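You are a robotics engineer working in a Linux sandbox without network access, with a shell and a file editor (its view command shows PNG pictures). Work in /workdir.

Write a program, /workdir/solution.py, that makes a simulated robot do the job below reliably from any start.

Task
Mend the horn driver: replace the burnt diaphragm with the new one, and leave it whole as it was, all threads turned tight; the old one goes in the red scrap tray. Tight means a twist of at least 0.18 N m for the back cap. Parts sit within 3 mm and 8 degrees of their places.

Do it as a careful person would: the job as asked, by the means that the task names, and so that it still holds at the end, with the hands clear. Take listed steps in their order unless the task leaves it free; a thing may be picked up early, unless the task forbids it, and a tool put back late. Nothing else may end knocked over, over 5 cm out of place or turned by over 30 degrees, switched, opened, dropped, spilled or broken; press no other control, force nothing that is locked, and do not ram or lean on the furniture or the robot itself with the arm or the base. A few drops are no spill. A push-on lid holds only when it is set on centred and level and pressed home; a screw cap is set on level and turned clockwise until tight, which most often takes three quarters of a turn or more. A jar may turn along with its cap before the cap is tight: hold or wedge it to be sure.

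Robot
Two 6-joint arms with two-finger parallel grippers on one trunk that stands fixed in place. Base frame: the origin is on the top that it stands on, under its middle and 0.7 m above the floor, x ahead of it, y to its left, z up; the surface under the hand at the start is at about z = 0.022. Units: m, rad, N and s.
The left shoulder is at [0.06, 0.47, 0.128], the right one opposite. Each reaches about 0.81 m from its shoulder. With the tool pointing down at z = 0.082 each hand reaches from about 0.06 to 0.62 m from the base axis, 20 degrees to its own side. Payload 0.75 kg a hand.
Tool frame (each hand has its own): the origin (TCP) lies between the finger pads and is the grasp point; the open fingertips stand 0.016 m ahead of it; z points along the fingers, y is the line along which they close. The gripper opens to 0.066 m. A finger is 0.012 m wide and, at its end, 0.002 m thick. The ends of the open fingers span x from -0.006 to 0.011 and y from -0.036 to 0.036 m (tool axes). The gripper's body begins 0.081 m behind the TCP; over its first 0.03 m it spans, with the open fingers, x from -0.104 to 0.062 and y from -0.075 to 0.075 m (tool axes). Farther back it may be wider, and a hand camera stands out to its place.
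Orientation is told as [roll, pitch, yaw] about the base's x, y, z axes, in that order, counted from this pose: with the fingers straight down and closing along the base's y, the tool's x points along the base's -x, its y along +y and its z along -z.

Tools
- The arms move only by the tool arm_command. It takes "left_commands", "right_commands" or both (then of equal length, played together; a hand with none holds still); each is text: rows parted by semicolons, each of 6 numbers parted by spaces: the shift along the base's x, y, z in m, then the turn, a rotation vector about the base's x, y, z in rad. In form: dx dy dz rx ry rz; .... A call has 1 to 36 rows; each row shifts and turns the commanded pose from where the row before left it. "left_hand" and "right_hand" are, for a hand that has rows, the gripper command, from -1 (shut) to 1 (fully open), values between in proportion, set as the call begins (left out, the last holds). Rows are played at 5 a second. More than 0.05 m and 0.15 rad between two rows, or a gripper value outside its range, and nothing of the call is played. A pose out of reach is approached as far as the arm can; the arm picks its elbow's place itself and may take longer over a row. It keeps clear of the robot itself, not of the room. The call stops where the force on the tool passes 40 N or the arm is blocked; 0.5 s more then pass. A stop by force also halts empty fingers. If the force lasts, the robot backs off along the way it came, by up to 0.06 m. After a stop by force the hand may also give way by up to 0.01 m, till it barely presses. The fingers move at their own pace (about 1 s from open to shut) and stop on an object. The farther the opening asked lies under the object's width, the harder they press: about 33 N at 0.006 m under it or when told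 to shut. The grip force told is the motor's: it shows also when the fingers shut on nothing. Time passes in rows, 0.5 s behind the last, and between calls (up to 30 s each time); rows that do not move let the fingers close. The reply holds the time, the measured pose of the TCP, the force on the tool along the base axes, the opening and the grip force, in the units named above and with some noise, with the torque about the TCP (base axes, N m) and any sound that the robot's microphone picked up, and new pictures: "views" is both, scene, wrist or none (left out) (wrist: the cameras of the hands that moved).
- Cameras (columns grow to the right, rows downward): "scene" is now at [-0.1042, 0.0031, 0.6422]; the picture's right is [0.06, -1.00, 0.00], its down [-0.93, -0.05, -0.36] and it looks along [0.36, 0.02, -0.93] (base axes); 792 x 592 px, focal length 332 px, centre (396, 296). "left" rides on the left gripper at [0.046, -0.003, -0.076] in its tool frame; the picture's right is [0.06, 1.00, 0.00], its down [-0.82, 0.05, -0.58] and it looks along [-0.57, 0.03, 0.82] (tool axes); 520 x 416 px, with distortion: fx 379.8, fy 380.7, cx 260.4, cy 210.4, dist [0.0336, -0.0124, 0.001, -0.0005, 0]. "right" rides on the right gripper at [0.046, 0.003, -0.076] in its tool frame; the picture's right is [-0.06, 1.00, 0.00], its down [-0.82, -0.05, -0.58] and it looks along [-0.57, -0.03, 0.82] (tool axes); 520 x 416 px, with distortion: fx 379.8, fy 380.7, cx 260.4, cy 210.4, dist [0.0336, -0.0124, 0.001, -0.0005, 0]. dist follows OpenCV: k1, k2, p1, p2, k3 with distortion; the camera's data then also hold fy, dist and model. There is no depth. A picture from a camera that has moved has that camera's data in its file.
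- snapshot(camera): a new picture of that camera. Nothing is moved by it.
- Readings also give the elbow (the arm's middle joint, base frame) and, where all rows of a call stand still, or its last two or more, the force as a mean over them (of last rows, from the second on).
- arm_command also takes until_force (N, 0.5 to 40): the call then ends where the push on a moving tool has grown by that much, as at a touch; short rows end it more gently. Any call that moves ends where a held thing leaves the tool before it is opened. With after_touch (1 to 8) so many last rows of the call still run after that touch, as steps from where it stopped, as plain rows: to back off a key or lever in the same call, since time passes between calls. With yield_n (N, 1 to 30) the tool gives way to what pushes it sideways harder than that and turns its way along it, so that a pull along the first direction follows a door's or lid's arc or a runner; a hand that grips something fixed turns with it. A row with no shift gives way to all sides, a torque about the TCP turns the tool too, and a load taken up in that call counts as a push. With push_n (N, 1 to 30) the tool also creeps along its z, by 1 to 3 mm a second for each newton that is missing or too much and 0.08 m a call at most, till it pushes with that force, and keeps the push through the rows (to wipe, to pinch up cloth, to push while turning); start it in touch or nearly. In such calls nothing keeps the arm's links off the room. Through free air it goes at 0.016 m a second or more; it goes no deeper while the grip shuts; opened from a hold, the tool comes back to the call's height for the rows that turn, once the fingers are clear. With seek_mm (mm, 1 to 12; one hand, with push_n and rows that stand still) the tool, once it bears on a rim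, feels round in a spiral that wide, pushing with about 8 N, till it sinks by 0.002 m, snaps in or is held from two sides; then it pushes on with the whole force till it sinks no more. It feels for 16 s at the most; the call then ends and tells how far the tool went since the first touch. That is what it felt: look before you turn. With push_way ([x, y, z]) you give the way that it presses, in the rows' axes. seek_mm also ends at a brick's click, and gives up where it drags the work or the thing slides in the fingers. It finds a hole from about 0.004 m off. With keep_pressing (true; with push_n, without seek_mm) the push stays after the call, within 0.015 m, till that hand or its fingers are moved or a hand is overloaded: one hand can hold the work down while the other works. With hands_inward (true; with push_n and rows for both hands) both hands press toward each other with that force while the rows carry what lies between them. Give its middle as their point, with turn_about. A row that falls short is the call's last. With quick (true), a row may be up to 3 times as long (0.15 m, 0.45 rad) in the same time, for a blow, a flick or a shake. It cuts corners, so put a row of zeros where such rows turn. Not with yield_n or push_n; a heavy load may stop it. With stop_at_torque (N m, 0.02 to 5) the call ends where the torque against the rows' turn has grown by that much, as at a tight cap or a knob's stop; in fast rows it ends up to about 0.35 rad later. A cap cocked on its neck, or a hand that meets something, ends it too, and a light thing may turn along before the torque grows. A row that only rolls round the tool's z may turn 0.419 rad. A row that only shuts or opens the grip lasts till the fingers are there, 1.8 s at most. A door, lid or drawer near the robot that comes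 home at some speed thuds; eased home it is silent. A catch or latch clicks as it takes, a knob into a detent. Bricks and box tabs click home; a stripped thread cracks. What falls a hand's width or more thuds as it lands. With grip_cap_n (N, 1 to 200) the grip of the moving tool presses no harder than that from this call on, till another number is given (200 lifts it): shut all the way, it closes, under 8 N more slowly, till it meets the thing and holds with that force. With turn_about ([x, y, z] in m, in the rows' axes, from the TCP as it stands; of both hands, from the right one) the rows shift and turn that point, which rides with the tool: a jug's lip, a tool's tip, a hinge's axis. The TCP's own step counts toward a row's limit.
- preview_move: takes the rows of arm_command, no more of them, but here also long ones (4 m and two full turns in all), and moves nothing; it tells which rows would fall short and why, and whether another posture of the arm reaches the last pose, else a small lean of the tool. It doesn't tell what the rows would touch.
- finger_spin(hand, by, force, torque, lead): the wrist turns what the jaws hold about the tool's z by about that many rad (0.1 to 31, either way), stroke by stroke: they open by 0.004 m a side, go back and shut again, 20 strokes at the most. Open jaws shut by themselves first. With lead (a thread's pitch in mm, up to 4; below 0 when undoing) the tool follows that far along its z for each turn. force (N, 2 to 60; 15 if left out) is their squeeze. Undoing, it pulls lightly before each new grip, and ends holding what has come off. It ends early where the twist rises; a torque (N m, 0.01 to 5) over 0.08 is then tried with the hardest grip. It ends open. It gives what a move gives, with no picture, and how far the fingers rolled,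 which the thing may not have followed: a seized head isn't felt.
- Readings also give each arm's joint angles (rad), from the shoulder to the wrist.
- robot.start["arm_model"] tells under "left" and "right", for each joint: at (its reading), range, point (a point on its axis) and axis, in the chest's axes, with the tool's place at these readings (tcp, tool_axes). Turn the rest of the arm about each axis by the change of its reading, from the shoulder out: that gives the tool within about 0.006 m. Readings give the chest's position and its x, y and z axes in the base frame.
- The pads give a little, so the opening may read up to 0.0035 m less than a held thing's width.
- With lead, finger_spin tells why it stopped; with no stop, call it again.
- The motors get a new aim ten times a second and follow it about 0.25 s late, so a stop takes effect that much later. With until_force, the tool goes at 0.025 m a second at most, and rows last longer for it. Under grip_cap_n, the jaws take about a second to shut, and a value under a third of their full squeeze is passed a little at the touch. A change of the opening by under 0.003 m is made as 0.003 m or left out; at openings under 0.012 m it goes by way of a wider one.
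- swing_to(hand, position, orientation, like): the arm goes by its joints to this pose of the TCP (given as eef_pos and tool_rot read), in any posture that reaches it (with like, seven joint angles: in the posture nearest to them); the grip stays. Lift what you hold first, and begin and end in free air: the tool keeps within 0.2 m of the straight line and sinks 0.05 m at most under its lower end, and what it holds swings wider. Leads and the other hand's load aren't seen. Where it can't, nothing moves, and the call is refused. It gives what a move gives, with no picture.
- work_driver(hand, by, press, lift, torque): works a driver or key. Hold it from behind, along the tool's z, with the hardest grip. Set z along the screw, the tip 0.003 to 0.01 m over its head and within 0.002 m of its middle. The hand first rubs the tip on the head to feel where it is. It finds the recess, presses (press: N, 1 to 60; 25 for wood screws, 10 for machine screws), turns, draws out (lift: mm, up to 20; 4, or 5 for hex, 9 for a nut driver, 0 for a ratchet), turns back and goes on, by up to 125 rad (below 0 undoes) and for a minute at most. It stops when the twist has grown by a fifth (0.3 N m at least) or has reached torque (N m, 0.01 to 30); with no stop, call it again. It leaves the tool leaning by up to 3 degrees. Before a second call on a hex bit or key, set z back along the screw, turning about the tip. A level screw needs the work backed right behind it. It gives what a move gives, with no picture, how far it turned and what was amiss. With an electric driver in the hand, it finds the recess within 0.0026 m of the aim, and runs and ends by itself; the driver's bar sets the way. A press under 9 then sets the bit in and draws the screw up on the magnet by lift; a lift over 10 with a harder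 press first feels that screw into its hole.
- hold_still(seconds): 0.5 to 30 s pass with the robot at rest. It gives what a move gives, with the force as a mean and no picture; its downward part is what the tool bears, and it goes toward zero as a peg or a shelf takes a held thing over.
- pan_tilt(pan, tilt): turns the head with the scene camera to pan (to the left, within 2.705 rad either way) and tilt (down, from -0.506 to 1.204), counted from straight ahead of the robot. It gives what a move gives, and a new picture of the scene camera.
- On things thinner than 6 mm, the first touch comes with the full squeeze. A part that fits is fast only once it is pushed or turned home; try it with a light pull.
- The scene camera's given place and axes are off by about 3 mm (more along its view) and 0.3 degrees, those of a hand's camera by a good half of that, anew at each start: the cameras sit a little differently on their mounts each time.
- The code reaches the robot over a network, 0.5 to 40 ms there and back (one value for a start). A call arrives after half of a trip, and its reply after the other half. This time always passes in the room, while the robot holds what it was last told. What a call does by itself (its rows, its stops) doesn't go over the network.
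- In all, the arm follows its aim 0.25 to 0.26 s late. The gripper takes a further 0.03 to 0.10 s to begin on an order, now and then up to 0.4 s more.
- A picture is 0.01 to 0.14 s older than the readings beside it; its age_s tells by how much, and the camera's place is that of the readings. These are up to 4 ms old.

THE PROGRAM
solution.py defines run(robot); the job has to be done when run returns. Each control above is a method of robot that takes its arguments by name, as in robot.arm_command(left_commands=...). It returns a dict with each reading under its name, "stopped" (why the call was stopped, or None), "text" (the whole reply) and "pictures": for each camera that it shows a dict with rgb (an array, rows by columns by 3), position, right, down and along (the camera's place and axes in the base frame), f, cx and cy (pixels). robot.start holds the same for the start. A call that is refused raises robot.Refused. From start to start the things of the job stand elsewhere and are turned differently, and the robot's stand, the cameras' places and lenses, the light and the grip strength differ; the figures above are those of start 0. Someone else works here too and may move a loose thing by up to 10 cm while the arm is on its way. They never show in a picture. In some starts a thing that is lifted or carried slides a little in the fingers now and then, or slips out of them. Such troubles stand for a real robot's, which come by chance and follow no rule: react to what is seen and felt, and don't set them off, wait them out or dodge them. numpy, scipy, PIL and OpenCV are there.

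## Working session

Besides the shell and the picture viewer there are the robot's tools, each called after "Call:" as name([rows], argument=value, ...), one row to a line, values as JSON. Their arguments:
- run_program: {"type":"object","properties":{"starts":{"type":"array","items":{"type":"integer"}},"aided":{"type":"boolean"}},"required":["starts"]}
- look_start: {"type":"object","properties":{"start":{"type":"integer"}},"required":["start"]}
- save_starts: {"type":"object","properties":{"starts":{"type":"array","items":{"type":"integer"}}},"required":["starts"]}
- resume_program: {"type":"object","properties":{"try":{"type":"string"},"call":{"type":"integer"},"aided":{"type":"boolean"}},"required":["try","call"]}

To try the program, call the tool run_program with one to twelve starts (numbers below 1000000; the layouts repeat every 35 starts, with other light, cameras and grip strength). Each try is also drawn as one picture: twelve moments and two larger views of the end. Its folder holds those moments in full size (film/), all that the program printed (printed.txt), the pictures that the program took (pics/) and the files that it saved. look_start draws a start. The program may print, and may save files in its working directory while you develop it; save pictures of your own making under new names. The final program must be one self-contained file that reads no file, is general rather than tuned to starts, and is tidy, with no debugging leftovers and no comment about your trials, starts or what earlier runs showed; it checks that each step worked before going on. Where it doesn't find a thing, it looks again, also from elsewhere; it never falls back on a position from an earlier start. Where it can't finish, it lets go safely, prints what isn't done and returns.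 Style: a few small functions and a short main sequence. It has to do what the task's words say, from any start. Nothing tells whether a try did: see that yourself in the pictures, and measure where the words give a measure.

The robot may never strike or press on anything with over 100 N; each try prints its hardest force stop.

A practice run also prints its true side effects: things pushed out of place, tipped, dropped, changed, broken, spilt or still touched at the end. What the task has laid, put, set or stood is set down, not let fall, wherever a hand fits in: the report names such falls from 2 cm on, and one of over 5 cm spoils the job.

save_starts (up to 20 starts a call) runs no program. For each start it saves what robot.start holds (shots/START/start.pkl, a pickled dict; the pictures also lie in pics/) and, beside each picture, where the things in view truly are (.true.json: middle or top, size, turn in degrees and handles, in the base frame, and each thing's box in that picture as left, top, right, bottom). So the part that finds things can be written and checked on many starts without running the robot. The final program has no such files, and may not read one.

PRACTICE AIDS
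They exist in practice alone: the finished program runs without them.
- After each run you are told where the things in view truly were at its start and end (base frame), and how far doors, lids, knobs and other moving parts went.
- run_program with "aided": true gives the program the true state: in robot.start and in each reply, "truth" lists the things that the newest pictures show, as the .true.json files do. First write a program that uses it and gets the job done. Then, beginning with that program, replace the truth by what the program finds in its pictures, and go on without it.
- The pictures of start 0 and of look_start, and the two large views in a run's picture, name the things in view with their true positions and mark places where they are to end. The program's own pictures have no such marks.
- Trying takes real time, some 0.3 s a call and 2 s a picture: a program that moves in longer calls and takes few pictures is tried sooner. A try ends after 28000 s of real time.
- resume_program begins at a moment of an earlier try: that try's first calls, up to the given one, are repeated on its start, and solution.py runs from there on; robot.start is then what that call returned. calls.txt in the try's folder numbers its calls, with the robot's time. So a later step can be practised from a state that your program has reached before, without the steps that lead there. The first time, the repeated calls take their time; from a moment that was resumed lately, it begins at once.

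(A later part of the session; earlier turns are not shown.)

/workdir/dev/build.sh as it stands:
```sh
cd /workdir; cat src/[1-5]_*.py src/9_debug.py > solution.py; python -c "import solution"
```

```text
truly, parts that move: radio tone knob turns from 0 (shut) to 270 (open) degrees: 0 at the start, 0 to 0 on the way, 0 at the end; radio tuning knob turns from 0 (shut) to 270 (open) degrees: 0 at the start, 0 to 0 on the way, 0 at the end; radio volume knob turns from 0 (shut) to 270 (open) degrees: 0 at the start, 0 to 0 on the way, 0 at the end; right bench drawer slides from 0 (shut) to 280 (open) mm: 0 at the start, 0 to 0 on the way, 0 at the end; left bench drawer slides from 0 (shut) to 280 (open) mm: 0 at the start, 0 to 0 on the way, 0 at the end
Done: take the back cap off
Done: take the clamp ring off
Done: put the burnt diaphragm in the scrap tray
Done: fit the new diaphragm
clamp ring: the clamp ring is not where it should be
Done: put the clamp ring back
Done: screw the back cap on tight

start 107: the program ran to its end; ended at 526 s after 372 calls; force stops 0; side effects: none; picture: runs/030_start107/film.png
truly, at the start (base frame, m): new diaphragm middle [0.175, 0.116, 0.01], turned -104.0 degrees; back cap middle [0.14, -0.05, 0.067], turned -90.0 degrees; scrap top [0.157, -0.252, 0.004], turned -98.0 degrees; radio volume knob middle [0.341, 0.11, 0.106], turned to 0.0 degrees (shut 0.0, open 270.0); amplifier board middle [0.356, -0.003, 0.066], turned -90.0 degrees; radio tuning knob middle [0.341, 0.133, 0.106], turned to 0.0 degrees (shut 0.0, open 270.0); radio tone knob middle [0.341, 0.156, 0.106], turned to 0.0 degrees (shut 0.0, open 270.0); three-inch woofer middle [0.399, -0.056, 0.067], turned -78.0 degrees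; blue amplifier lead middle [0.401, 0.009, 0.054]; terminal tag middle [0.364, -0.082, 0.051], turned -40.0 degrees; subwoofer cabinet middle [0.407, -0.373, 0.109], turned -54.0 degrees; radio mode slider middle [0.34, 0.195, 0.104], slid to 0.0 (shut 0.0, open 0.012); square speaker box middle [0.405, -0.047, 0.026], turned -90.0 degrees; small transformer middle [0.468, -0.007, 0.063], turned -132.0 degrees; horn driver magnet middle [0.14, -0.05, 0.036], turned -90.0 degrees; red crocodile clip middle [0.482, -0.046, 0.053], turned 118.0 degrees
truly, at the end (base frame, m): new diaphragm middle [0.14, -0.05, 0.059], turned -90.0 degrees; back cap middle [0.14, -0.05, 0.067], turned 1.0 degrees; burnt diaphragm middle [0.157, -0.249, 0.009], turned -147.0 degrees; scrap top [0.157, -0.252, 0.004], turned -98.0 degrees; radio tone knob middle [0.341, 0.156, 0.106], turned to 0.0 degrees (shut 0.0, open 270.0); red scrap tray middle [0.157, -0.252, 0.013], turned -98.0 degrees; radio tuning knob middle [0.341, 0.133, 0.106], turned to 0.0 degrees (shut 0.0, open 270.0); radio volume knob middle [0.341, 0.11, 0.106], turned to 0.0 degrees (shut 0.0, open 270.0); white parts tray middle [0.15, 0.161, 0.007], turned -104.0 degrees; black rubber strip middle [0.248, -0.349, 0.002], turned -89.0 degrees; pink repair ticket middle [0.29, -0.338, 0.001], its own corners [[0.301, -0.302, 0.0], [0.252, -0.337, 0.0], [0.279, -0.374, 0.0], [0.327, -0.339, 0.0]], 100% lying open; portable radio middle [0.365, 0.196, 0.057], turned -90.0 degrees; subwoofer cabinet middle [0.407, -0.373, 0.109], turned -54.0 degrees; horn driver magnet middle [0.14, -0.05, 0.036], turned -90.0 degrees; blue cable hank middle [0.433, 0.256, 0.062], turned -90.0 degrees; black speaker wire middle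 [0.409, -0.242, 0.024]
truly, parts that move: radio volume knob turns from 0 (shut) to 270 (open) degrees: 0 at the start, 0 to 0 on the way, 0 at the end; radio tuning knob turns from 0 (shut) to 270 (open) degrees: 0 at the start, 0 to 0 on the way, 0 at the end; radio tone knob turns from 0 (shut) to 270 (open) degrees: 0 at the start, 0 to 0 on the way, 0 at the end; radio mode slider slides from 0 (shut) to 12 (open) mm: 0 at the start, 0 to 0 on the way, 0 at the end; right bench drawer slides from 0 (shut) to 280 (open) mm: 0 at the start, 0 to 0 on the way, 0 at the end; left bench drawer slides from 0 (shut) to 280 (open) mm: 0 at the start, 0 to 0 on the way, 0 at the end
Done: take the back cap off
Done: take the clamp ring off
Done: put the burnt diaphragm in the scrap tray
Done: fit the new diaphragm
Done: put the clamp ring back
Done: screw the back cap on tight

start 108: the program ran to its end; ended at 521 s after 369 calls; force stops 0; side effects: none; picture: runs/030_start108/film.png
truly, at the start (base frame, m): new diaphragm middle [0.123, 0.143, 0.01], turned -88.0 degrees; back cap middle [0.14, -0.05, 0.067], turned -90.0 degrees; scrap top [0.107, -0.221, 0.004], turned -121.0 degrees; radio volume knob middle [0.341, 0.11, 0.106], turned to 0.0 degrees (shut 0.0, open 270.0); amplifier board middle [0.356, -0.003, 0.066], turned -90.0 degrees; radio tuning knob middle [0.341, 0.133, 0.106], turned to 0.0 degrees (shut 0.0, open 270.0); three-inch woofer middle [0.399, -0.056, 0.067], turned -78.0 degrees; radio tone knob middle [0.341, 0.156, 0.106], turned to 0.0 degrees (shut 0.0, open 270.0); blue amplifier lead middle [0.401, 0.009, 0.054]; terminal tag middle [0.364, -0.082, 0.051], turned -40.0 degrees; short cream wire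 middle [0.409, -0.099, 0.051], turned -90.0 degrees; subwoofer cabinet middle [0.407, -0.373, 0.109], turned -54.0 degrees; square speaker box middle [0.405, -0.047, 0.026], turned -90.0 degrees; small transformer middle [0.468, -0.007, 0.063], turned -132.0 degrees; horn driver magnet middle [0.14, -0.05, 0.036], turned -90.0 degrees; red crocodile clip middle [0.482, -0.046, 0.053], turned 118.0 degrees
truly, at the end (base frame, m): new diaphragm middle [0.14, -0.05, 0.059], turned -91.0 degrees; back cap middle [0.14, -0.05, 0.067], turned -14.0 degrees; burnt diaphragm middle [0.107, -0.221, 0.009], turned -132.0 degrees; scrap top [0.107, -0.221, 0.004], turned -121.0 degrees; radio tone knob middle [0.341, 0.156, 0.106], turned to 0.0 degrees (shut 0.0, open 270.0); radio tuning knob middle [0.341, 0.133, 0.106], turned to 0.0 degrees (shut 0.0, open 270.0); red scrap tray middle [0.107, -0.221, 0.013], turned -121.0 degrees; radio volume knob middle [0.341, 0.11, 0.106], turned to 0.0 degrees (shut 0.0, open 270.0); white parts tray middle [0.087, 0.18, 0.007], turned -88.0 degrees; black rubber strip middle [0.248, -0.349, 0.002], turned -89.0 degrees; portable radio middle [0.365, 0.196, 0.057], turned -90.0 degrees; pink repair ticket middle [0.29, -0.338, 0.001], its own corners [[0.301, -0.302, 0.0], [0.252, -0.337, 0.0], [0.279, -0.374, 0.0], [0.327, -0.339, 0.0]], 100% lying open; subwoofer cabinet middle [0.407, -0.373, 0.109], turned -54.0 degrees; blue cable hank middle [0.433, 0.256, 0.062], turned -90.0 degrees; horn driver magnet middle [0.14, -0.05, 0.036], turned -90.0 degrees; new four-inch woofer middle [0.31, 0.45, 0.024], turned -90.0 degrees
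truly, parts that move: radio volume knob turns from 0 (shut) to 270 (open) degrees: 0 at the start, 0 to 0 on the way, 0 at the end; radio tuning knob turns from 0 (shut) to 270 (open) degrees: 0 at the start, 0 to 0 on the way, 0 at the end; radio tone knob turns from 0 (shut) to 270 (open) degrees: 0 at the start, 0 to 0 on the way, 0 at the end; right bench drawer slides from 0 (shut) to 280 (open) mm: 0 at the start, 0 to 0 on the way, 0 at the end; left bench drawer slides from 0 (shut) to 280 (open) mm: 0 at the start, 0 to 0 on the way, 0 at the end
Done: take the back cap off
Done: take the clamp ring off
Done: put the burnt diaphragm in the scrap tray
Done: fit the new diaphragm
Done: put the clamp ring back
Done: screw the back cap on tight

start 109: the program ran to its end; ended at 587 s after 407 calls; force stops 0; side effects: none; picture: runs/030_start109/film.png
truly, at the start (base frame, m): new diaphragm middle [0.134, 0.13, 0.01], turned -107.0 degrees; back cap middle [0.14, -0.05, 0.067], turned -90.0 degrees; scrap top [0.127, -0.25, 0.004], turned -81.0 degrees; new four-inch woofer middle [0.31, 0.45, 0.024], turned -90.0 degrees; insulating tape middle [0.43, 0.52, 0.01], turned -90.0 degrees; sanding block middle [0.45, 0.605, 0.015], turned 0.0 degrees; screw dish middle [0.29, 0.585, 0.01], turned -90.0 degrees; blue cable hank middle [0.433, 0.256, 0.062], turned -90.0 degrees; hand brush middle [0.615, 0.522, 0.039], turned -90.0 degrees; subwoofer cabinet middle [0.407, -0.373, 0.109], turned -54.0 degrees; radio cord middle [0.585, 0.384, 0.013]; portable radio middle [0.365, 0.196, 0.057], turned -90.0 degrees; black speaker wire middle [0.409, -0.242, 0.024]; red speaker wire middle [0.409, -0.246, 0.024]; pink repair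 ticket middle [0.29, -0.338, 0.001], its own corners [[0.301, -0.302, 0.0], [0.252, -0.337, 0.0], [0.279, -0.374, 0.0], [0.327, -0.339, 0.0]], 100% lying open; radio plug middle [0.726, 0.45, 0.12], turned -90.0 degrees
truly, at the end (base frame, m): new diaphragm middle [0.14, -0.05, 0.059], turned -90.0 degrees; back cap middle [0.14, -0.05, 0.067], turned 177.0 degrees; burnt diaphragm middle [0.126, -0.25, 0.009], turned -140.0 degrees; scrap top [0.127, -0.25, 0.004], turned -81.0 degrees; radio tone knob middle [0.341, 0.156, 0.106], turned to 0.0 degrees (shut 0.0, open 270.0); red scrap tray middle [0.127, -0.25, 0.013], turned -81.0 degrees; radio tuning knob middle [0.341, 0.133, 0.106], turned to 0.0 degrees (shut 0.0, open 270.0); radio volume knob middle [0.341, 0.11, 0.106], turned to 0.0 degrees (shut 0.0, open 270.0); white parts tray middle [0.111, 0.177, 0.007], turned -107.0 degrees; black rubber strip middle [0.248, -0.349, 0.002], turned -89.0 degrees; portable radio middle [0.365, 0.196, 0.057], turned -90.0 degrees; pink repair ticket middle [0.29, -0.338, 0.001], its own corners [[0.301, -0.302, 0.0], [0.252, -0.337, 0.0], [0.279, -0.374, 0.0], [0.327, -0.339, 0.0]], 100% lying open; subwoofer cabinet middle [0.407, -0.373, 0.109], turned -54.0 degrees; blue cable hank middle [0.433, 0.256, 0.062], turned -90.0 degrees; horn driver magnet middle [0.14, -0.05, 0.036], turned -90.0 degrees; new four-inch woofer middle [0.31, 0.45, 0.024], turned -90.0 degrees
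truly, parts that move: radio tone knob turns from 0 (shut) to 270 (open) degrees: 0 at the start, 0 to 0 on the way, 0 at the end; radio tuning knob turns from 0 (shut) to 270 (open) degrees: 0 at the start, 0 to 0 on the way, 0 at the end; radio volume knob turns from 0 (shut) to 270 (open) degrees: 0 at the start, 0 to 0 on the way, 0 at the end; right bench drawer slides from 0 (shut) to 280 (open) mm: 0 at the start, 0 to 0 on the way, 0 at the end; radio mode slider slides from 0 (shut) to 12 (open) mm: 0 at the start, 0 to 0 on the way, 0 at the end; left bench drawer slides from 0 (shut) to 280 (open) mm: 0 at the start, 0 to 0 on the way, 0 at the end
Done: take the back cap off
Done: take the clamp ring off
Done: put the burnt diaphragm in the scrap tray
new diaphragm: the new diaphragm is not where it should be
Done: fit the new diaphragm
Done: put the clamp ring back
Done: screw the back cap on tight

start 110: the program ran to its end; ended at 546 s after 383 calls; force stops 0; side effects: none; picture: runs/030_start110/film.png
truly, at the start (base frame, m): new diaphragm middle [0.186, 0.146, 0.01], turned -68.0 degrees; back cap middle [0.14, -0.05, 0.067], turned -90.0 degrees; scrap top [0.1, -0.26, 0.004], turned -66.0 degrees; radio volume knob middle [0.341, 0.11, 0.106], turned to 0.0 degrees (shut 0.0, open 270.0); radio tuning knob middle [0.341, 0.133, 0.106], turned to 0.0 degrees (shut 0.0, open 270.0); amplifier board middle [0.356, -0.003, 0.066], turned -90.0 degrees; radio tone knob middle [0.341, 0.156, 0.106], turned to 0.0 degrees (shut 0.0, open 270.0); blue amplifier lead middle [0.401, 0.009, 0.054]; three-inch woofer middle [0.399, -0.056, 0.067], turned -78.0 degrees; subwoofer cabinet middle [0.407, -0.373, 0.109],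 turned -54.0 degrees; small transformer middle [0.468, -0.007, 0.063], turned -132.0 degrees; terminal tag middle [0.364, -0.082, 0.051], turned -40.0 degrees; square speaker box middle [0.405, -0.047, 0.026], turned -90.0 degrees; short cream wire middle [0.409, -0.099, 0.051], turned -90.0 degrees; red crocodile clip middle [0.482, -0.046, 0.053], turned 118.0 degrees; black speaker wire middle [0.409, -0.242, 0.024]
truly, at the end (base frame, m): new diaphragm middle [0.14, -0.05, 0.059], turned -90.0 degrees; clamp ring middle [0.14, -0.05, 0.068], turned -90.0 degrees; back cap middle [0.14, -0.05, 0.067], turned 7.0 degrees; burnt diaphragm middle [0.101, -0.263, 0.009], turned -132.0 degrees; scrap top [0.1, -0.26, 0.004], turned -66.0 degrees; radio tone knob middle [0.341, 0.156, 0.106], turned to 0.0 degrees (shut 0.0, open 270.0); radio tuning knob middle [0.341, 0.133, 0.106], turned to 0.0 degrees (shut 0.0, open 270.0); red scrap tray middle [0.1, -0.26, 0.013], turned -66.0 degrees; radio volume knob middle [0.341, 0.11, 0.106], turned to 0.0 degrees (shut 0.0, open 270.0); white parts tray middle [0.139, 0.168, 0.007], turned -68.0 degrees; black rubber strip middle [0.248, -0.349, 0.002], turned -89.0 degrees; portable radio middle [0.365, 0.196, 0.057], turned -90.0 degrees; pink repair ticket middle [0.29, -0.338, 0.001], its own corners [[0.301, -0.302, 0.0], [0.252, -0.337, 0.0], [0.279, -0.374, 0.0], [0.327, -0.339, 0.0]], 100% lying open; subwoofer cabinet middle [0.407, -0.373, 0.109], turned -54.0 degrees; blue cable hank middle [0.433, 0.256, 0.062], turned -90.0 degrees; horn driver magnet middle [0.14, -0.05, 0.036], turned -90.0 degrees
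truly, parts that move: radio volume knob turns from 0 (shut) to 270 (open) degrees: 0 at the start, 0 to 0 on the way, 0 at the end; radio tuning knob turns from 0 (shut) to 270 (open) degrees: 0 at the start, 0 to 0 on the way, 0 at the end; radio tone knob turns from 0 (shut) to 270 (open) degrees: 0 at the start, 0 to 0 on the way, 0 at the end; right bench drawer slides from 0 (shut) to 280 (open) mm: 0 at the start, 0 to 0 on the way, 0 at the end; left bench drawer slides from 0 (shut) to 280 (open) mm: 0 at the start, 0 to 0 on the way, 0 at the end
Done: take the back cap off
Done: take the clamp ring off
Done: put the burnt diaphragm in the scrap tray
Done: fit the new diaphragm
Done: put the clamp ring back
Done: screw the back cap on tight

start 111: the program ran to its end; ended at 538 s after 373 calls; force stops 0; side effects: none; picture: runs/030_start111/film.png
truly, at the start (base frame, m): new diaphragm middle [0.193, 0.136, 0.01], turned -82.0 degrees; back cap middle [0.14, -0.05, 0.067], turned -90.0 degrees; scrap top [0.126, -0.244, 0.004], turned -99.0 degrees; subwoofer cabinet middle [0.407, -0.373, 0.109], turned -54.0 degrees; radio volume knob middle [0.341, 0.11, 0.106], turned to 0.0 degrees (shut 0.0, open 270.0); amplifier board middle [0.356, -0.003, 0.066], turned -90.0 degrees; radio tuning knob middle [0.341, 0.133, 0.106], turned to 0.0 degrees (shut 0.0, open 270.0); three-inch woofer middle [0.399, -0.056, 0.067], turned -78.0 degrees; blue amplifier lead middle [0.401, 0.009, 0.054]; terminal tag middle [0.364, -0.082, 0.051], turned -40.0 degrees; radio tone knob middle [0.341, 0.156, 0.106], turned to 0.0 degrees (shut 0.0, open 270.0); square speaker box middle [0.405, -0.047, 0.026], turned -90.0 degrees;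 small transformer middle [0.468, -0.007, 0.063], turned -132.0 degrees; red speaker wire middle [0.409, -0.246, 0.024]; black speaker wire middle [0.409, -0.242, 0.024]; pink repair ticket middle [0.29, -0.338, 0.001], its own corners [[0.301, -0.302, 0.0], [0.252, -0.337, 0.0], [0.279, -0.374, 0.0], [0.327, -0.339, 0.0]], 100% lying open
truly, at the end (base frame, m): new diaphragm middle [0.14, -0.05, 0.059], turned -90.0 degrees; back cap middle [0.14, -0.05, 0.067], turned -26.0 degrees; burnt diaphragm middle [0.129, -0.238, 0.009], turned -139.0 degrees; scrap top [0.13, -0.239, 0.004], turned -99.0 degrees; radio tone knob middle [0.341, 0.156, 0.106], turned to 0.0 degrees (shut 0.0, open 270.0); red scrap tray middle [0.13, -0.239, 0.013], turned -99.0 degrees; radio tuning knob middle [0.341, 0.133, 0.106], turned to 0.0 degrees (shut 0.0, open 270.0); radio volume knob middle [0.341, 0.11, 0.106], turned to 0.0 degrees (shut 0.0, open 270.0); white parts tray middle [0.153, 0.169, 0.007], turned -82.0 degrees; black rubber strip middle [0.248, -0.349, 0.002], turned -89.0 degrees; portable radio middle [0.365, 0.196, 0.057], turned -90.0 degrees; pink repair ticket middle [0.29, -0.338, 0.001], its own corners [[0.301, -0.302, 0.0], [0.252, -0.337, 0.0], [0.279, -0.374, 0.0], [0.327, -0.339, 0.0]], 100% lying open; subwoofer cabinet middle [0.407, -0.373, 0.109], turned -54.0 degrees; horn driver magnet middle [0.14, -0.05, 0.036], turned -90.0 degrees; blue cable hank middle [0.433, 0.256, 0.062], turned -90.0 degrees; new four-inch woofer middle [0.31, 0.45, 0.024], turned -90.0 degrees
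truly, parts that move: radio volume knob turns from 0 (shut) to 270 (open) degrees: 0 at the start, 0 to 0 on the way, 0 at the end; radio tuning knob turns from 0 (shut) to 270 (open) degrees: 0 at the start, 0 to 0 on the way, 0 at the end; radio tone knob turns from 0 (shut) to 270 (open) degrees: 0 at the start, 0 to 0 on the way, 0 at the end; right bench drawer slides from 0 (shut) to 280 (open) mm: 0 at the start, 0 to 0 on the way, 0 at the end; left bench drawer slides from 0 (shut) to 280 (open) mm: 0 at the start, 0 to 0 on the way, 0 at the end
Done: take the back cap off
Done: take the clamp ring off
Done: put the burnt diaphragm in the scrap tray
new diaphragm: the new diaphragm is not where it should be
Done: fit the new diaphragm
Done: put the clamp ring back
Done: screw the back cap on tight
```

```bash
cd /workdir; cp solution.py dev/final_030.py; ls runs/030_start111 runs/030_start111/film; head -c 1500 runs/030_start111/calls.txt; cat runs/030_start111/printed.txt
```

```text
runs/030_start111:
calls.txt
film
film.png
pics
printed.txt
solution.py

runs/030_start111/film:
00_0s.png
01_23s.png
02_57s.png
03_80s.png
04_102s.png
05_128s.png
06_182s.png
07_229s.png
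08_271s.png
09_337s.png
10_463s.png
11_538s.png
1 3.2 s arm_command
2 3.9 s arm_command
3 6.4 s arm_command
4 9.6 s arm_command
5 10.3 s arm_command
6 11.6 s pan_tilt
7 15.9 s arm_command
8 16.6 s arm_command
9 17.9 s arm_command
10 19.3 s arm_command
11 20.6 s arm_command
12 20.6 s snapshot
13 22.8 s arm_command
14 25.9 s arm_command
15 27.3 s arm_command
16 28.6 s arm_command
17 28.6 s snapshot
18 30.8 s arm_command
19 32.1 s arm_command
20 33.4 s arm_command
21 35.1 s arm_command
22 38.7 s arm_command
23 40.4 s arm_command
24 43.9 s arm_command
25 43.9 s snapshot
26 45.3 s arm_command
27 46.6 s arm_command
28 47.9 s arm_command
29 49.3 s arm_command
30 50.6 s arm_command
31 51.9 s arm_command
32 53.6 s arm_command
33 57.1 s arm_command
34 58.9 s arm_command
35 62.4 s arm_command
36 62.4 s snapshot
37 63.8 s arm_command
38 65.1 s arm_command
39 66.4 s arm_command
40 68.1 s arm_command
41 71.9 s arm_command
42 73.6 s arm_command
43 77.1 s arm_command
44 77.1 s snapshot
45 78.5 s arm_command
46 79.8 s arm_command
47 81.1 s arm_command
48 82.5 s arm_command
49 83.8 s arm_command
50 85.5 s arm_command
51 88.8 s arm_command
52 90.5 s arm_command
53 92.5 s arm_command
54 95.6 s arm_command
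55 98.3 s arm_command
56 99.0 s arm_command
57 100.3 s arm_command
58 101.7 s arm_command
59 103.0 s arm_command
60 103.0 s snapshot
61 104.0 s arm_command
62 104.8 s arm_command
63 106.7 s arm_command
64 108.0 s arm_command
65 109.3 s arm_command
66 109.3 s snapshot
67 111.5 s arm_command
68 112.8 s arm_command
69 114.1 s arm_command
70 115Done: take the back cap off
Done: take the clamp ring off
Done: put the burnt diaphragm in the scrap tray
new diaphragm: the new diaphragm is not where it should be
Done: fit the new diaphragm
Done: put the clamp ring back
Done: screw the back cap on tight
```

View /workdir/runs/030_start111/film.png

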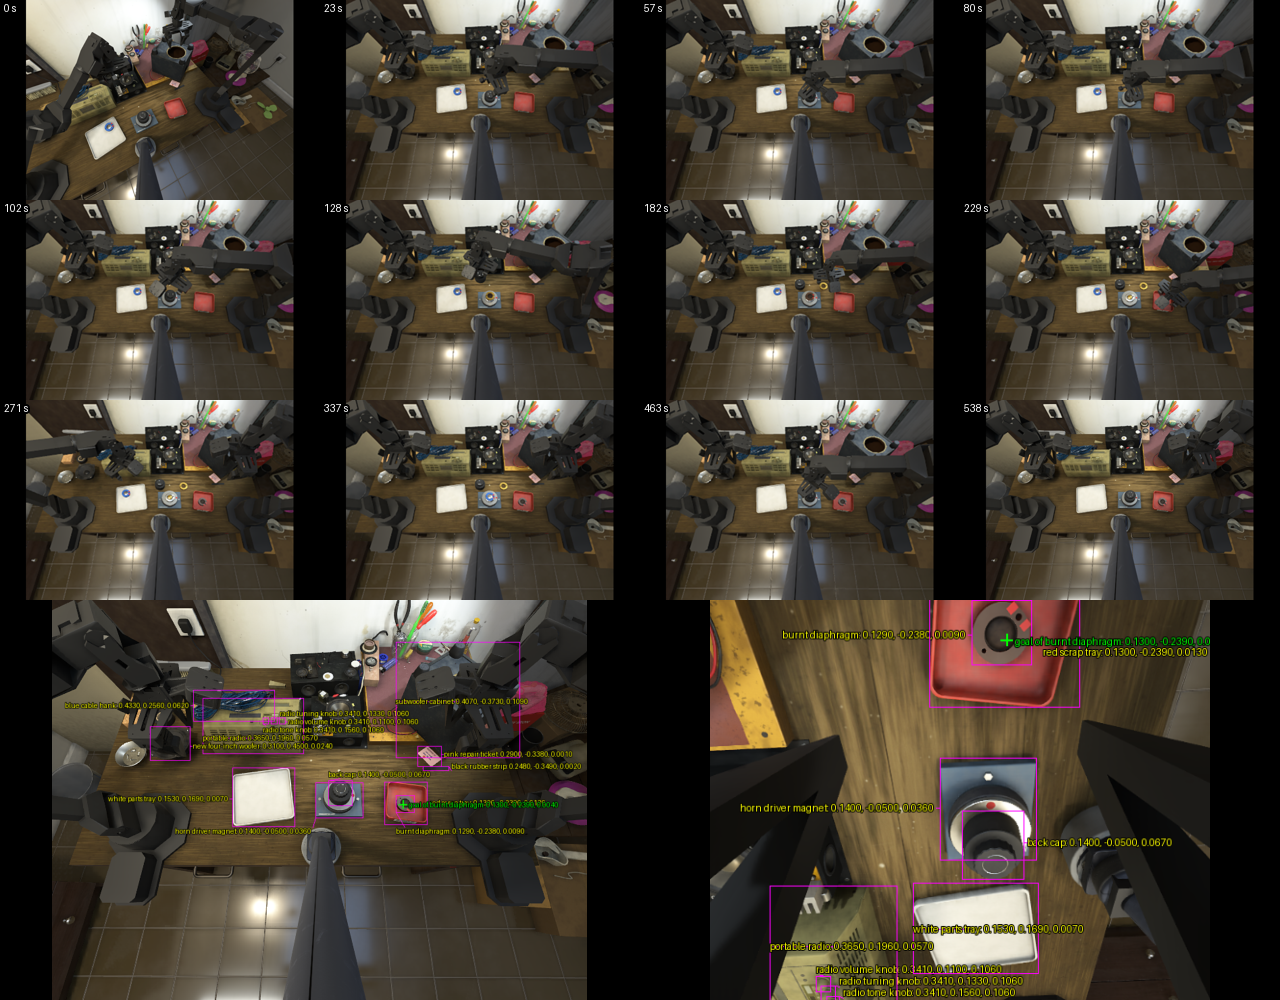

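```bash
cd /workdir; awk '$2>195 && $2<260' runs/030_start111/calls.txt | tr '\n' ';'; ls runs/030_start111/pics | grep png | tr '\n' ' '; cat dev/mont.py
```

```text
129 195.6 s arm_command;130 195.6 s snapshot;131 198.6 s arm_command;132 199.9 s arm_command;133 201.2 s arm_command;134 201.2 s snapshot;135 203.4 s arm_command;136 204.8 s arm_command;137 206.1 s arm_command;138 207.4 s arm_command;139 207.4 s snapshot;140 209.2 s arm_command;141 210.8 s arm_command;142 212.9 s arm_command;143 212.9 s snapshot;144 215.1 s arm_command;145 215.8 s arm_command;146 216.7 s arm_command;147 217.4 s arm_command;148 219.2 s arm_command;149 220.5 s arm_command;150 221.8 s arm_command;151 221.8 s snapshot;152 224.5 s arm_command;153 226.0 s arm_command;154 228.5 s arm_command;155 230.1 s arm_command;156 230.1 s snapshot;157 235.5 s arm_command;158 237.2 s arm_command;159 237.9 s arm_command;160 241.1 s arm_command;161 241.8 s arm_command;162 242.9 s arm_command;163 243.6 s arm_command;164 245.5 s arm_command;165 245.5 s snapshot;166 247.0 s arm_command;167 251.5 s arm_command;168 254.6 s arm_command;169 255.3 s arm_command;170 256.4 s pan_tilt;000_left.png 000_right.png 000_scene.png 007_scene.png 014_right.png 021_right.png 031_right.png 046_right.png 056_right.png 077_right.png 084_right.png 091_right.png 099_right.png 109_right.png 115_right.png 123_right.png 128_right.png 133_right.png 137_right.png 144_right.png 150_right.png 158_right.png 162_right.png 168_right.png 172_right.png 181_right.png 187_right.png 197_left.png 203_scene.png 209_left.png 216_left.png 223_left.png 232_left.png 236_left.png 238_left.png 244_left.png 251_left.png 256_left.png 258_left.png 261_left.png 273_right.png 279_right.png 287_right.png 297_right.png 302_right.png 305_right.png 307_right.png 310_right.png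 318_right.png 322_right.png 325_right.png 329_right.png 336_right.png 343_right.png 347_right.png 349_right.png 352_right.png 358_right.png 364_right.png 374_right.png 383_right.png 390_right.png 415_right.png import sys,cv2,numpy as np,glob,os
def mont(files,out,cols=3,scale=1.0,crop=None):
    t=[]
    for f in files:
        im=cv2.imread(f) if isinstance(f,str) else f
        if crop: im=im[crop[1]:crop[3],crop[0]:crop[2]]
        im=cv2.resize(im,None,fx=scale,fy=scale,interpolation=cv2.INTER_CUBIC if scale>1 else cv2.INTER_AREA)
        if isinstance(f,str): cv2.putText(im,os.path.basename(f)[:-4],(3,14),0,0.5,(0,255,255),1)
        t.append(im)
    h=max(i.shape[0] for i in t); w=max(i.shape[1] for i in t)
    t=[np.pad(i,((0,h-i.shape[0]),(0,w-i.shape[1]),(0,0))) for i in t]
    while len(t)%cols: t.append(np.zeros_like(t[0]))
    cv2.imwrite(out,np.vstack([np.hstack(t[i:i+cols]) for i in range(0,len(t),cols)]))
if __name__=='__main__':
    import argparse
    p=argparse.ArgumentParser(); p.add_argument('f',nargs='+'); p.add_argument('-c',type=int,default=3); p.add_argument('-s',type=float,default=1); p.add_argument('-o',default='/workdir/dev/z.png'); p.add_argument('-r',default=None)
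    a=p.parse_args(); mont(a.f,a.o,a.c,a.s,[int(x) for x in a.r.split(',')] if a.r else None)
```

```bash
cd /workdir/runs/030_start111/pics; python /workdir/dev/mont.py 181_right.png 187_right.png -c 2 -s 1; python - <<'EOF'
import cv2,numpy as np
a=[cv2.resize(cv2.imread(f)[230:380,330:560],None,fx=2.26,fy=2.26,interpolation=cv2.INTER_CUBIC)[:, :520] for f in('007_scene.png','203_scene.png')]
z=cv2.imread('/workdir/dev/z.png'); b=np.hstack(a); b=np.pad(b,((0,0),(0,z.shape[1]-b.shape[1]),(0,0)))
cv2.imwrite('/workdir/dev/z.png',np.vstack([z,b]))
EOF
```

```text
(no output)
```

View /workdir/dev/z.png

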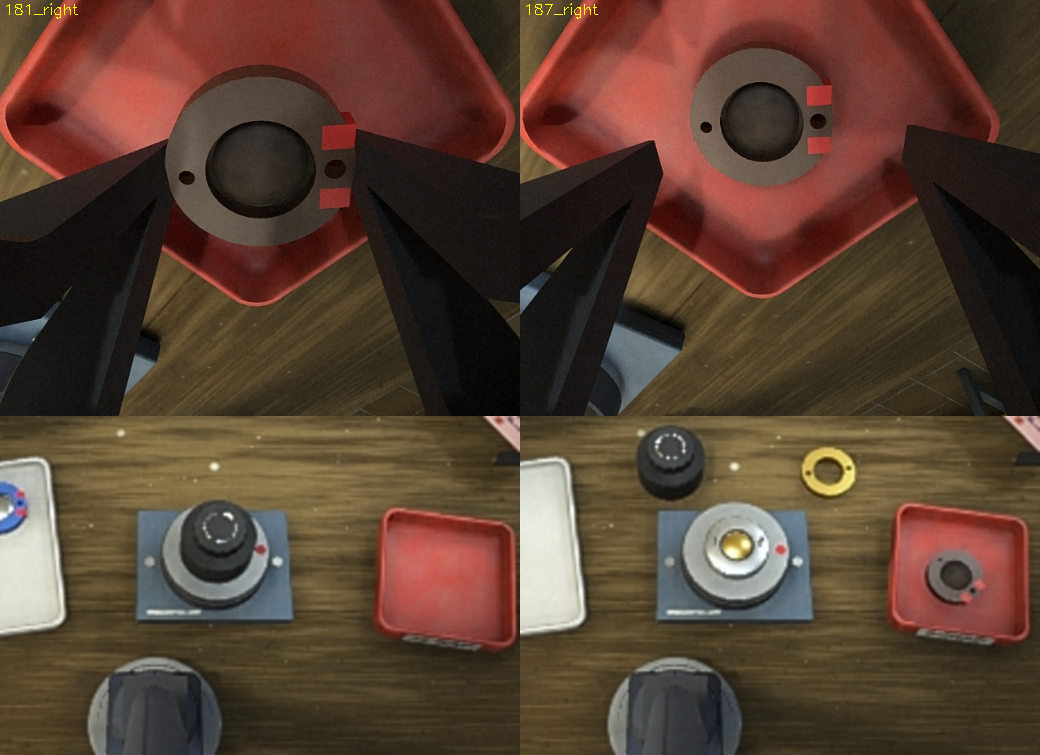

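```bash
cd /workdir; sh dev/build.sh; cat dev/ev.sh dev/drop.sh dev/test_drop.py dev/turns.py
```

```text
# events of a run
for d in /workdir/runs/$1_start*; do echo "== ${d##*/}"; grep -E '^## (sight|turn|scrap|seat|screw_on|set_aside)|!!|^ +T |GRIP|TURN' $d/log.txt | awk '/^ +T /{t[$2]=$0; if(after==1)last=$2; next} /STAGED/{after=1; print; next} /^## sight/{if(after){print t[last]; after=0}; printf "sight%s ", $(NF-2) $(NF-1); next} /GRIP/{printf "G(%s %s %.3f) ", $3,$4,$5; next} /^## /{printf "\n%s %s: ", $2, $3; next} /staged:/{next} {print}' | sed -E 's/tilt\[.*yaw.*//; s/; the commanded.*//; s/ +/ /g' | cut -c1-${2:-200}; echo; done
cd /workdir; (cat src/[1-5]_*.py src/9_debug.py dev/keys.py; echo "SEED=$1; PROB=$2; LATE=${3:-0.25}; FRAC=${4:-(0,1)}"; cat dev/test_drop.py) > solution.py; python -c "import solution"

# ================================================================ practice only: stage drops to exercise the recovery
def _which(robot):
    k = np.r_[robot.start['left_eef_pos'], robot.start['right_eef_pos']]
    return min(_KEYS, key=lambda s: norm(k - _KEYS[s]))
_D = dict(job=None, armed=None, rng=None, seed=SEED, p=PROB)
_ji = Job.__init__
def _ji2(self, robot):
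    _ji(self, robot); _D['job'] = self; s = _which(robot); _D['rng'] = np.random.default_rng([s, _D['seed']]); log('START', s)
Job.__init__ = _ji2
_att = Job.attempt
def _att2(self, step, part):
    r = _D['rng']; _D['armed'] = dict(late=r.random() < LATE, frac=r.uniform(*FRAC), seen=False) if r.random() < _D['p'].get(part.name[:3], 0) else None
    return _att(self, step, part)
Job.attempt = _att2
_send = Arm.send
def _send2(self, rows, opening=None, **o):
    a, job = _D['armed'], _D['job']
    if a and job.part is not None and opening is None:
        long = norm(np.sum(rows, 0)[:2]) > 0.04
        if (long and not a['late']) or (a['seen'] and abs(np.sum(rows, 0)[2]) > 0.015):
            _D['armed'] = None
            k = int(a["frac"] ** 1.5 * len(rows))
            if k: _send(self, rows[:k])
            log('!! STAGED DROP', job.part.name, ps(job.in_hand()))
            _send(self, [STILL] * 5, OPEN); _send(self, [STILL] * 5, GRIP)
            raise Trouble('staged: the held thing left the tool')
        a['seen'] |= long
    return _send(self, rows, opening, **o)
Arm.send = _send2
import sys,re,glob
for d in sorted(glob.glob(f'/workdir/runs/{sys.argv[1]}_start*')):
    if len(sys.argv)>2 and d.split('start')[1] not in sys.argv[2:]: continue
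    print('==',d.split('/')[-1]); last=''; line=''; n=0; prev=''
    def T(): return re.sub(r'[\[\],]','',last)
    for l in open(d+'/log.txt'):
        l=l.rstrip()
        m=re.match(r'(\d+) \d+s ([lr]) ',l)
        if m: n=m.group(1); arm=m.group(2)
        if l.startswith('      T back cap'): last=l[17:]
        if l.startswith('## turn_up back'): line=f'{n} {l.split()[4]} true({T()})'
        if line and 'GRIP' in l: g=l.split()[1:]
        if line and m and 'hand=-0.09' in l: line+=f' G{arm}({g[0]} {g[1]} {g[2]} {float(g[3]):.3f}) w{l.split(" w ")[1][:6]}'
        if line and 'TURN' in l: line+=' '+re.sub(r'\s+',' ',l.strip())[5:-13]
        if line and m and 'hand=1.00' in l and '] [' in line and 'held(' not in line: line+=f' held({T()})'
        if line and l.startswith('## survey'): print(' ',line,f'-> ({T()})'); line=''
        if l.startswith('!!'):
            if line: print(' ',line,g); line=''
            print(' ',n,l[:70].split('tilt')[0],f'({T()})')
```

Call:
run_program(starts=[112,113,114,115,116,117,118,119,120,121,122,123], aided=true)

```text
start 112: the program ran to its end; ended at 510 s after 355 calls; force stops 0; side effects: none; picture: runs/031_start112/film.png
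truly, at the start (base frame, m): new diaphragm middle [0.157, 0.139, 0.01], turned -105.0 degrees; back cap middle [0.14, -0.05, 0.067], turned -90.0 degrees; scrap top [0.073, -0.237, 0.004], turned -107.0 degrees; new four-inch woofer middle [0.31, 0.45, 0.024], turned -90.0 degrees; insulating tape middle [0.43, 0.52, 0.01], turned -90.0 degrees; sanding block middle [0.45, 0.605, 0.015], turned 0.0 degrees; screw dish middle [0.29, 0.585, 0.01], turned -90.0 degrees; blue cable hank middle [0.433, 0.256, 0.062], turned -90.0 degrees; hand brush middle [0.615, 0.522, 0.039], turned -90.0 degrees; radio cord middle [0.585, 0.384, 0.013]; subwoofer cabinet middle [0.407, -0.373, 0.109], turned -54.0 degrees; terminal tag middle [0.364, -0.082, 0.051], turned -40.0 degrees; portable radio middle [0.365, 0.196, 0.057], turned -90.0 degrees; short cream wire middle [0.409, -0.099, 0.051], turned -90.0 degrees; black speaker wire middle [0.409, -0.242, 0.024]; three-inch woofer middle [0.399, -0.056, 0.067], turned -78.0 degrees
truly, at the end (base frame, m): new diaphragm middle [0.14, -0.052, 0.059], turned -90.0 degrees; back cap middle [0.14, -0.052, 0.067], turned -33.0 degrees; burnt diaphragm middle [0.076, -0.238, 0.009], turned -127.0 degrees; scrap top [0.073, -0.237, 0.004], turned -107.0 degrees; radio tone knob middle [0.341, 0.156, 0.106], turned to 0.0 degrees (shut 0.0, open 270.0); radio tuning knob middle [0.341, 0.133, 0.106], turned to 0.0 degrees (shut 0.0, open 270.0); white parts tray middle [0.133, 0.185, 0.007], turned -105.0 degrees; red scrap tray middle [0.073, -0.237, 0.013], turned -107.0 degrees; radio volume knob middle [0.341, 0.11, 0.106], turned to 0.0 degrees (shut 0.0, open 270.0); black rubber strip middle [0.248, -0.349, 0.002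], turned -89.0 degrees; portable radio middle [0.365, 0.196, 0.057], turned -90.0 degrees; pink repair ticket middle [0.29, -0.338, 0.001], its own corners [[0.301, -0.302, 0.0], [0.252, -0.337, 0.0], [0.279, -0.374, 0.0], [0.327, -0.339, 0.0]], 100% lying open; horn driver magnet middle [0.14, -0.052, 0.036], turned -90.0 degrees; subwoofer cabinet middle [0.407, -0.373, 0.109], turned -54.0 degrees; blue cable hank middle [0.433, 0.256, 0.062], turned -90.0 degrees; terminal tag middle [0.364, -0.082, 0.051], turned -40.0 degrees
truly, parts that move: radio tone knob turns from 0 (shut) to 270 (open) degrees: 0 at the start, 0 to 0 on the way, 0 at the end; radio tuning knob turns from 0 (shut) to 270 (open) degrees: 0 at the start, 0 to 0 on the way, 0 at the end; radio volume knob turns from 0 (shut) to 270 (open) degrees: 0 at the start, 0 to 0 on the way, 0 at the end; right bench drawer slides from 0 (shut) to 280 (open) mm: 0 at the start, 0 to 0 on the way, 0 at the end; left bench drawer slides from 0 (shut) to 280 (open) mm: 0 at the start, 0 to 0 on the way, 0 at the end
Done: take the back cap off
Done: take the clamp ring off
Done: put the burnt diaphragm in the scrap tray
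Done: fit the new diaphragm
Done: put the clamp ring back
Done: screw the back cap on tight

start 113: the program ran to its end; ended at 592 s after 416 calls; force stops 0; side effects: none; picture: runs/031_start113/film.png
truly, at the start (base frame, m): new diaphragm middle [0.117, 0.171, 0.01], turned -115.0 degrees; back cap middle [0.14, 0.0, 0.067], turned -90.0 degrees; scrap top [0.138, -0.203, 0.004], turned -72.0 degrees; radio volume knob middle [0.341, 0.16, 0.106], turned to 0.0 degrees (shut 0.0, open 270.0); radio tuning knob middle [0.341, 0.183, 0.106], turned to 0.0 degrees (shut 0.0, open 270.0); radio tone knob middle [0.341, 0.206, 0.106], turned to 0.0 degrees (shut 0.0, open 270.0); amplifier board middle [0.356, 0.047, 0.066], turned -90.0 degrees; blue amplifier lead middle [0.401, 0.059, 0.054]; three-inch woofer middle [0.399, -0.006, 0.067], turned -78.0 degrees; terminal tag middle [0.364, -0.032, 0.051], turned -40.0 degrees; short cream wire middle [0.409, -0.049, 0.051], turned -90.0 degrees; small transformer middle [0.468, 0.043, 0.063], turned -132.0 degrees; black speaker wire middle [0.409, -0.192, 0.024]; red speaker wire middle [0.409, -0.196, 0.024]; subwoofer cabinet middle [0.407, -0.323, 0.109], turned -54.0 degrees; square speaker box middle [0.405, 0.003, 0.026], turned -90.0 degrees
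truly, at the end (base frame, m): new diaphragm middle [0.14, -0.001, 0.059], turned -90.0 degrees; back cap middle [0.14, -0.001, 0.067], turned -28.0 degrees; burnt diaphragm middle [0.142, -0.206, 0.009], turned -138.0 degrees; scrap top [0.138, -0.203, 0.004], turned -72.0 degrees; radio tone knob middle [0.341, 0.206, 0.106], turned to 0.0 degrees (shut 0.0, open 270.0); radio tuning knob middle [0.341, 0.183, 0.106], turned to 0.0 degrees (shut 0.0, open 270.0); radio volume knob middle [0.341, 0.16, 0.106], turned to 0.0 degrees (shut 0.0, open 270.0); red scrap tray middle [0.138, -0.203, 0.013], turned -72.0 degrees; white parts tray middle [0.101, 0.22, 0.007], turned -115.0 degrees; black rubber strip middle [0.248, -0.299, 0.002], turned -89.0 degrees; pink repair ticket middle [0.29, -0.288, 0.001], its own corners [[0.301, -0.252, 0.0], [0.252, -0.287, 0.0], [0.279, -0.324, 0.0], [0.327, -0.289, 0.0]], 100% lying open; subwoofer cabinet middle [0.407, -0.323, 0.109], turned -54.0 degrees; portable radio middle [0.365, 0.246, 0.057], turned -90.0 degrees; blue cable hank middle [0.433, 0.306, 0.062], turned -90.0 degrees; amplifier board middle [0.356, 0.047, 0.066], turned -90.0 degrees; black speaker wire middle [0.409, -0.192, 0.024]
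truly, parts that move: radio volume knob turns from 0 (shut) to 270 (open) degrees: 0 at the start, 0 to 0 on the way, 0 at the end; radio tuning knob turns from 0 (shut) to 270 (open) degrees: 0 at the start, 0 to 0 on the way, 0 at the end; radio tone knob turns from 0 (shut) to 270 (open) degrees: 0 at the start, 0 to 0 on the way, 0 at the end; right bench drawer slides from 0 (shut) to 280 (open) mm: 0 at the start, 0 to 0 on the way, 0 at the end; left bench drawer slides from 0 (shut) to 280 (open) mm: 0 at the start, 0 to 0 on the way, 0 at the end
Done: take the back cap off
clamp ring: stopped in row 5 (right hand): the held thing left the tool; the commanded pose is now the measured one
Done: take the clamp ring off
Done: put the burnt diaphragm in the scrap tray
Done: fit the new diaphragm
Done: put the clamp ring back
Done: screw the back cap on tight

start 114: the program ran to its end; ended at 564 s after 393 calls; force stops 0; side effects: none; picture: runs/031_start114/film.png
truly, at the start (base frame, m): new diaphragm middle [0.162, 0.147, 0.01], turned -81.0 degrees; back cap middle [0.14, -0.05, 0.067], turned -90.0 degrees; scrap top [0.069, -0.248, 0.004], turned -69.0 degrees; subwoofer cabinet middle [0.407, -0.373, 0.109], turned -54.0 degrees; radio volume knob middle [0.341, 0.11, 0.106], turned to 0.0 degrees (shut 0.0, open 270.0); amplifier board middle [0.356, -0.003, 0.066], turned -90.0 degrees; radio tuning knob middle [0.341, 0.133, 0.106], turned to 0.0 degrees (shut 0.0, open 270.0); radio tone knob middle [0.341, 0.156, 0.106], turned to 0.0 degrees (shut 0.0, open 270.0); three-inch woofer middle [0.399, -0.056, 0.067], turned -78.0 degrees; blue amplifier lead middle [0.401, 0.009, 0.054]; terminal tag middle [0.364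, -0.082, 0.051], turned -40.0 degrees; red speaker wire middle [0.409, -0.246, 0.024]; black speaker wire middle [0.409, -0.242, 0.024]; radio mode slider middle [0.34, 0.195, 0.104], slid to 0.0 (shut 0.0, open 0.012); square speaker box middle [0.405, -0.047, 0.026], turned -90.0 degrees; small transformer middle [0.468, -0.007, 0.063], turned -132.0 degrees
truly, at the end (base frame, m): new diaphragm middle [0.14, -0.05, 0.059], turned -90.0 degrees; back cap middle [0.14, -0.05, 0.067], turned -61.0 degrees; burnt diaphragm middle [0.068, -0.25, 0.009], turned -125.0 degrees; scrap top [0.069, -0.248, 0.004], turned -69.0 degrees; radio mode slider middle [0.34, 0.195, 0.104], slid to 0.0 (shut 0.0, open 0.012); radio tone knob middle [0.341, 0.156, 0.106], turned to 0.0 degrees (shut 0.0, open 270.0); radio tuning knob middle [0.341, 0.133, 0.106], turned to 0.0 degrees (shut 0.0, open 270.0); red scrap tray middle [0.069, -0.248, 0.013], turned -69.0 degrees; radio volume knob middle [0.341, 0.11, 0.106], turned to 0.0 degrees (shut 0.0, open 270.0); white parts tray middle [0.122, 0.179, 0.007], turned -81.0 degrees; black rubber strip middle [0.248, -0.349, 0.002], turned -89.0 degrees; pink repair ticket middle [0.29, -0.338, 0.001], its own corners [[0.301, -0.302, 0.0], [0.252, -0.337, 0.0], [0.279, -0.374, 0.0], [0.327, -0.339, 0.0]], 100% lying open; portable radio middle [0.365, 0.196, 0.057], turned -90.0 degrees; subwoofer cabinet middle [0.407, -0.373, 0.109], turned -54.0 degrees; horn driver magnet middle [0.14, -0.05, 0.036], turned -90.0 degrees; blue cable hank middle [0.433, 0.256, 0.062], turned -90.0 degrees
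truly, parts that move: radio volume knob turns from 0 (shut) to 270 (open) degrees: 0 at the start, 0 to 0 on the way, 0 at the end; radio tuning knob turns from 0 (shut) to 270 (open) degrees: 0 at the start, 0 to 0 on the way, 0 at the end; radio tone knob turns from 0 (shut) to 270 (open) degrees: 0 at the start, 0 to 0 on the way, 0 at the end; radio mode slider slides from 0 (shut) to 12 (open) mm: 0 at the start, 0 to 0 on the way, 0 at the end; right bench drawer slides from 0 (shut) to 280 (open) mm: 0 at the start, 0 to 0 on the way, 0 at the end; left bench drawer slides from 0 (shut) to 280 (open) mm: 0 at the start, 0 to 0 on the way, 0 at the end
Done: take the back cap off
Done: take the clamp ring off
Done: put the burnt diaphragm in the scrap tray
Done: fit the new diaphragm
Done: put the clamp ring back
back cap: the back cap is not where it should be
Done: screw the back cap on tight

start 115: the program ran to its end; ended at 534 s after 371 calls; force stops 0; side effects: none; picture: runs/031_start115/film.png
truly, at the start (base frame, m): new diaphragm middle [0.142, 0.187, 0.01], turned -80.0 degrees; back cap middle [0.14, 0.0, 0.067], turned -90.0 degrees; scrap top [0.158, -0.178, 0.004], turned -81.0 degrees; radio volume knob middle [0.341, 0.16, 0.106], turned to 0.0 degrees (shut 0.0, open 270.0); radio tuning knob middle [0.341, 0.183, 0.106], turned to 0.0 degrees (shut 0.0, open 270.0); radio tone knob middle [0.341, 0.206, 0.106], turned to 0.0 degrees (shut 0.0, open 270.0); radio mode slider middle [0.34, 0.245, 0.104], slid to 0.0 (shut 0.0, open 0.012); amplifier board middle [0.356, 0.047, 0.066], turned -90.0 degrees; portable radio middle [0.365, 0.246, 0.057], turned -90.0 degrees; blue amplifier lead middle [0.401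, 0.059, 0.054]; blue cable hank middle [0.433, 0.306, 0.062], turned -90.0 degrees; three-inch woofer middle [0.399, -0.006, 0.067], turned -78.0 degrees; terminal tag middle [0.364, -0.032, 0.051], turned -40.0 degrees; short cream wire middle [0.409, -0.049, 0.051], turned -90.0 degrees; small transformer middle [0.468, 0.043, 0.063], turned -132.0 degrees; black speaker wire middle [0.409, -0.192, 0.024]
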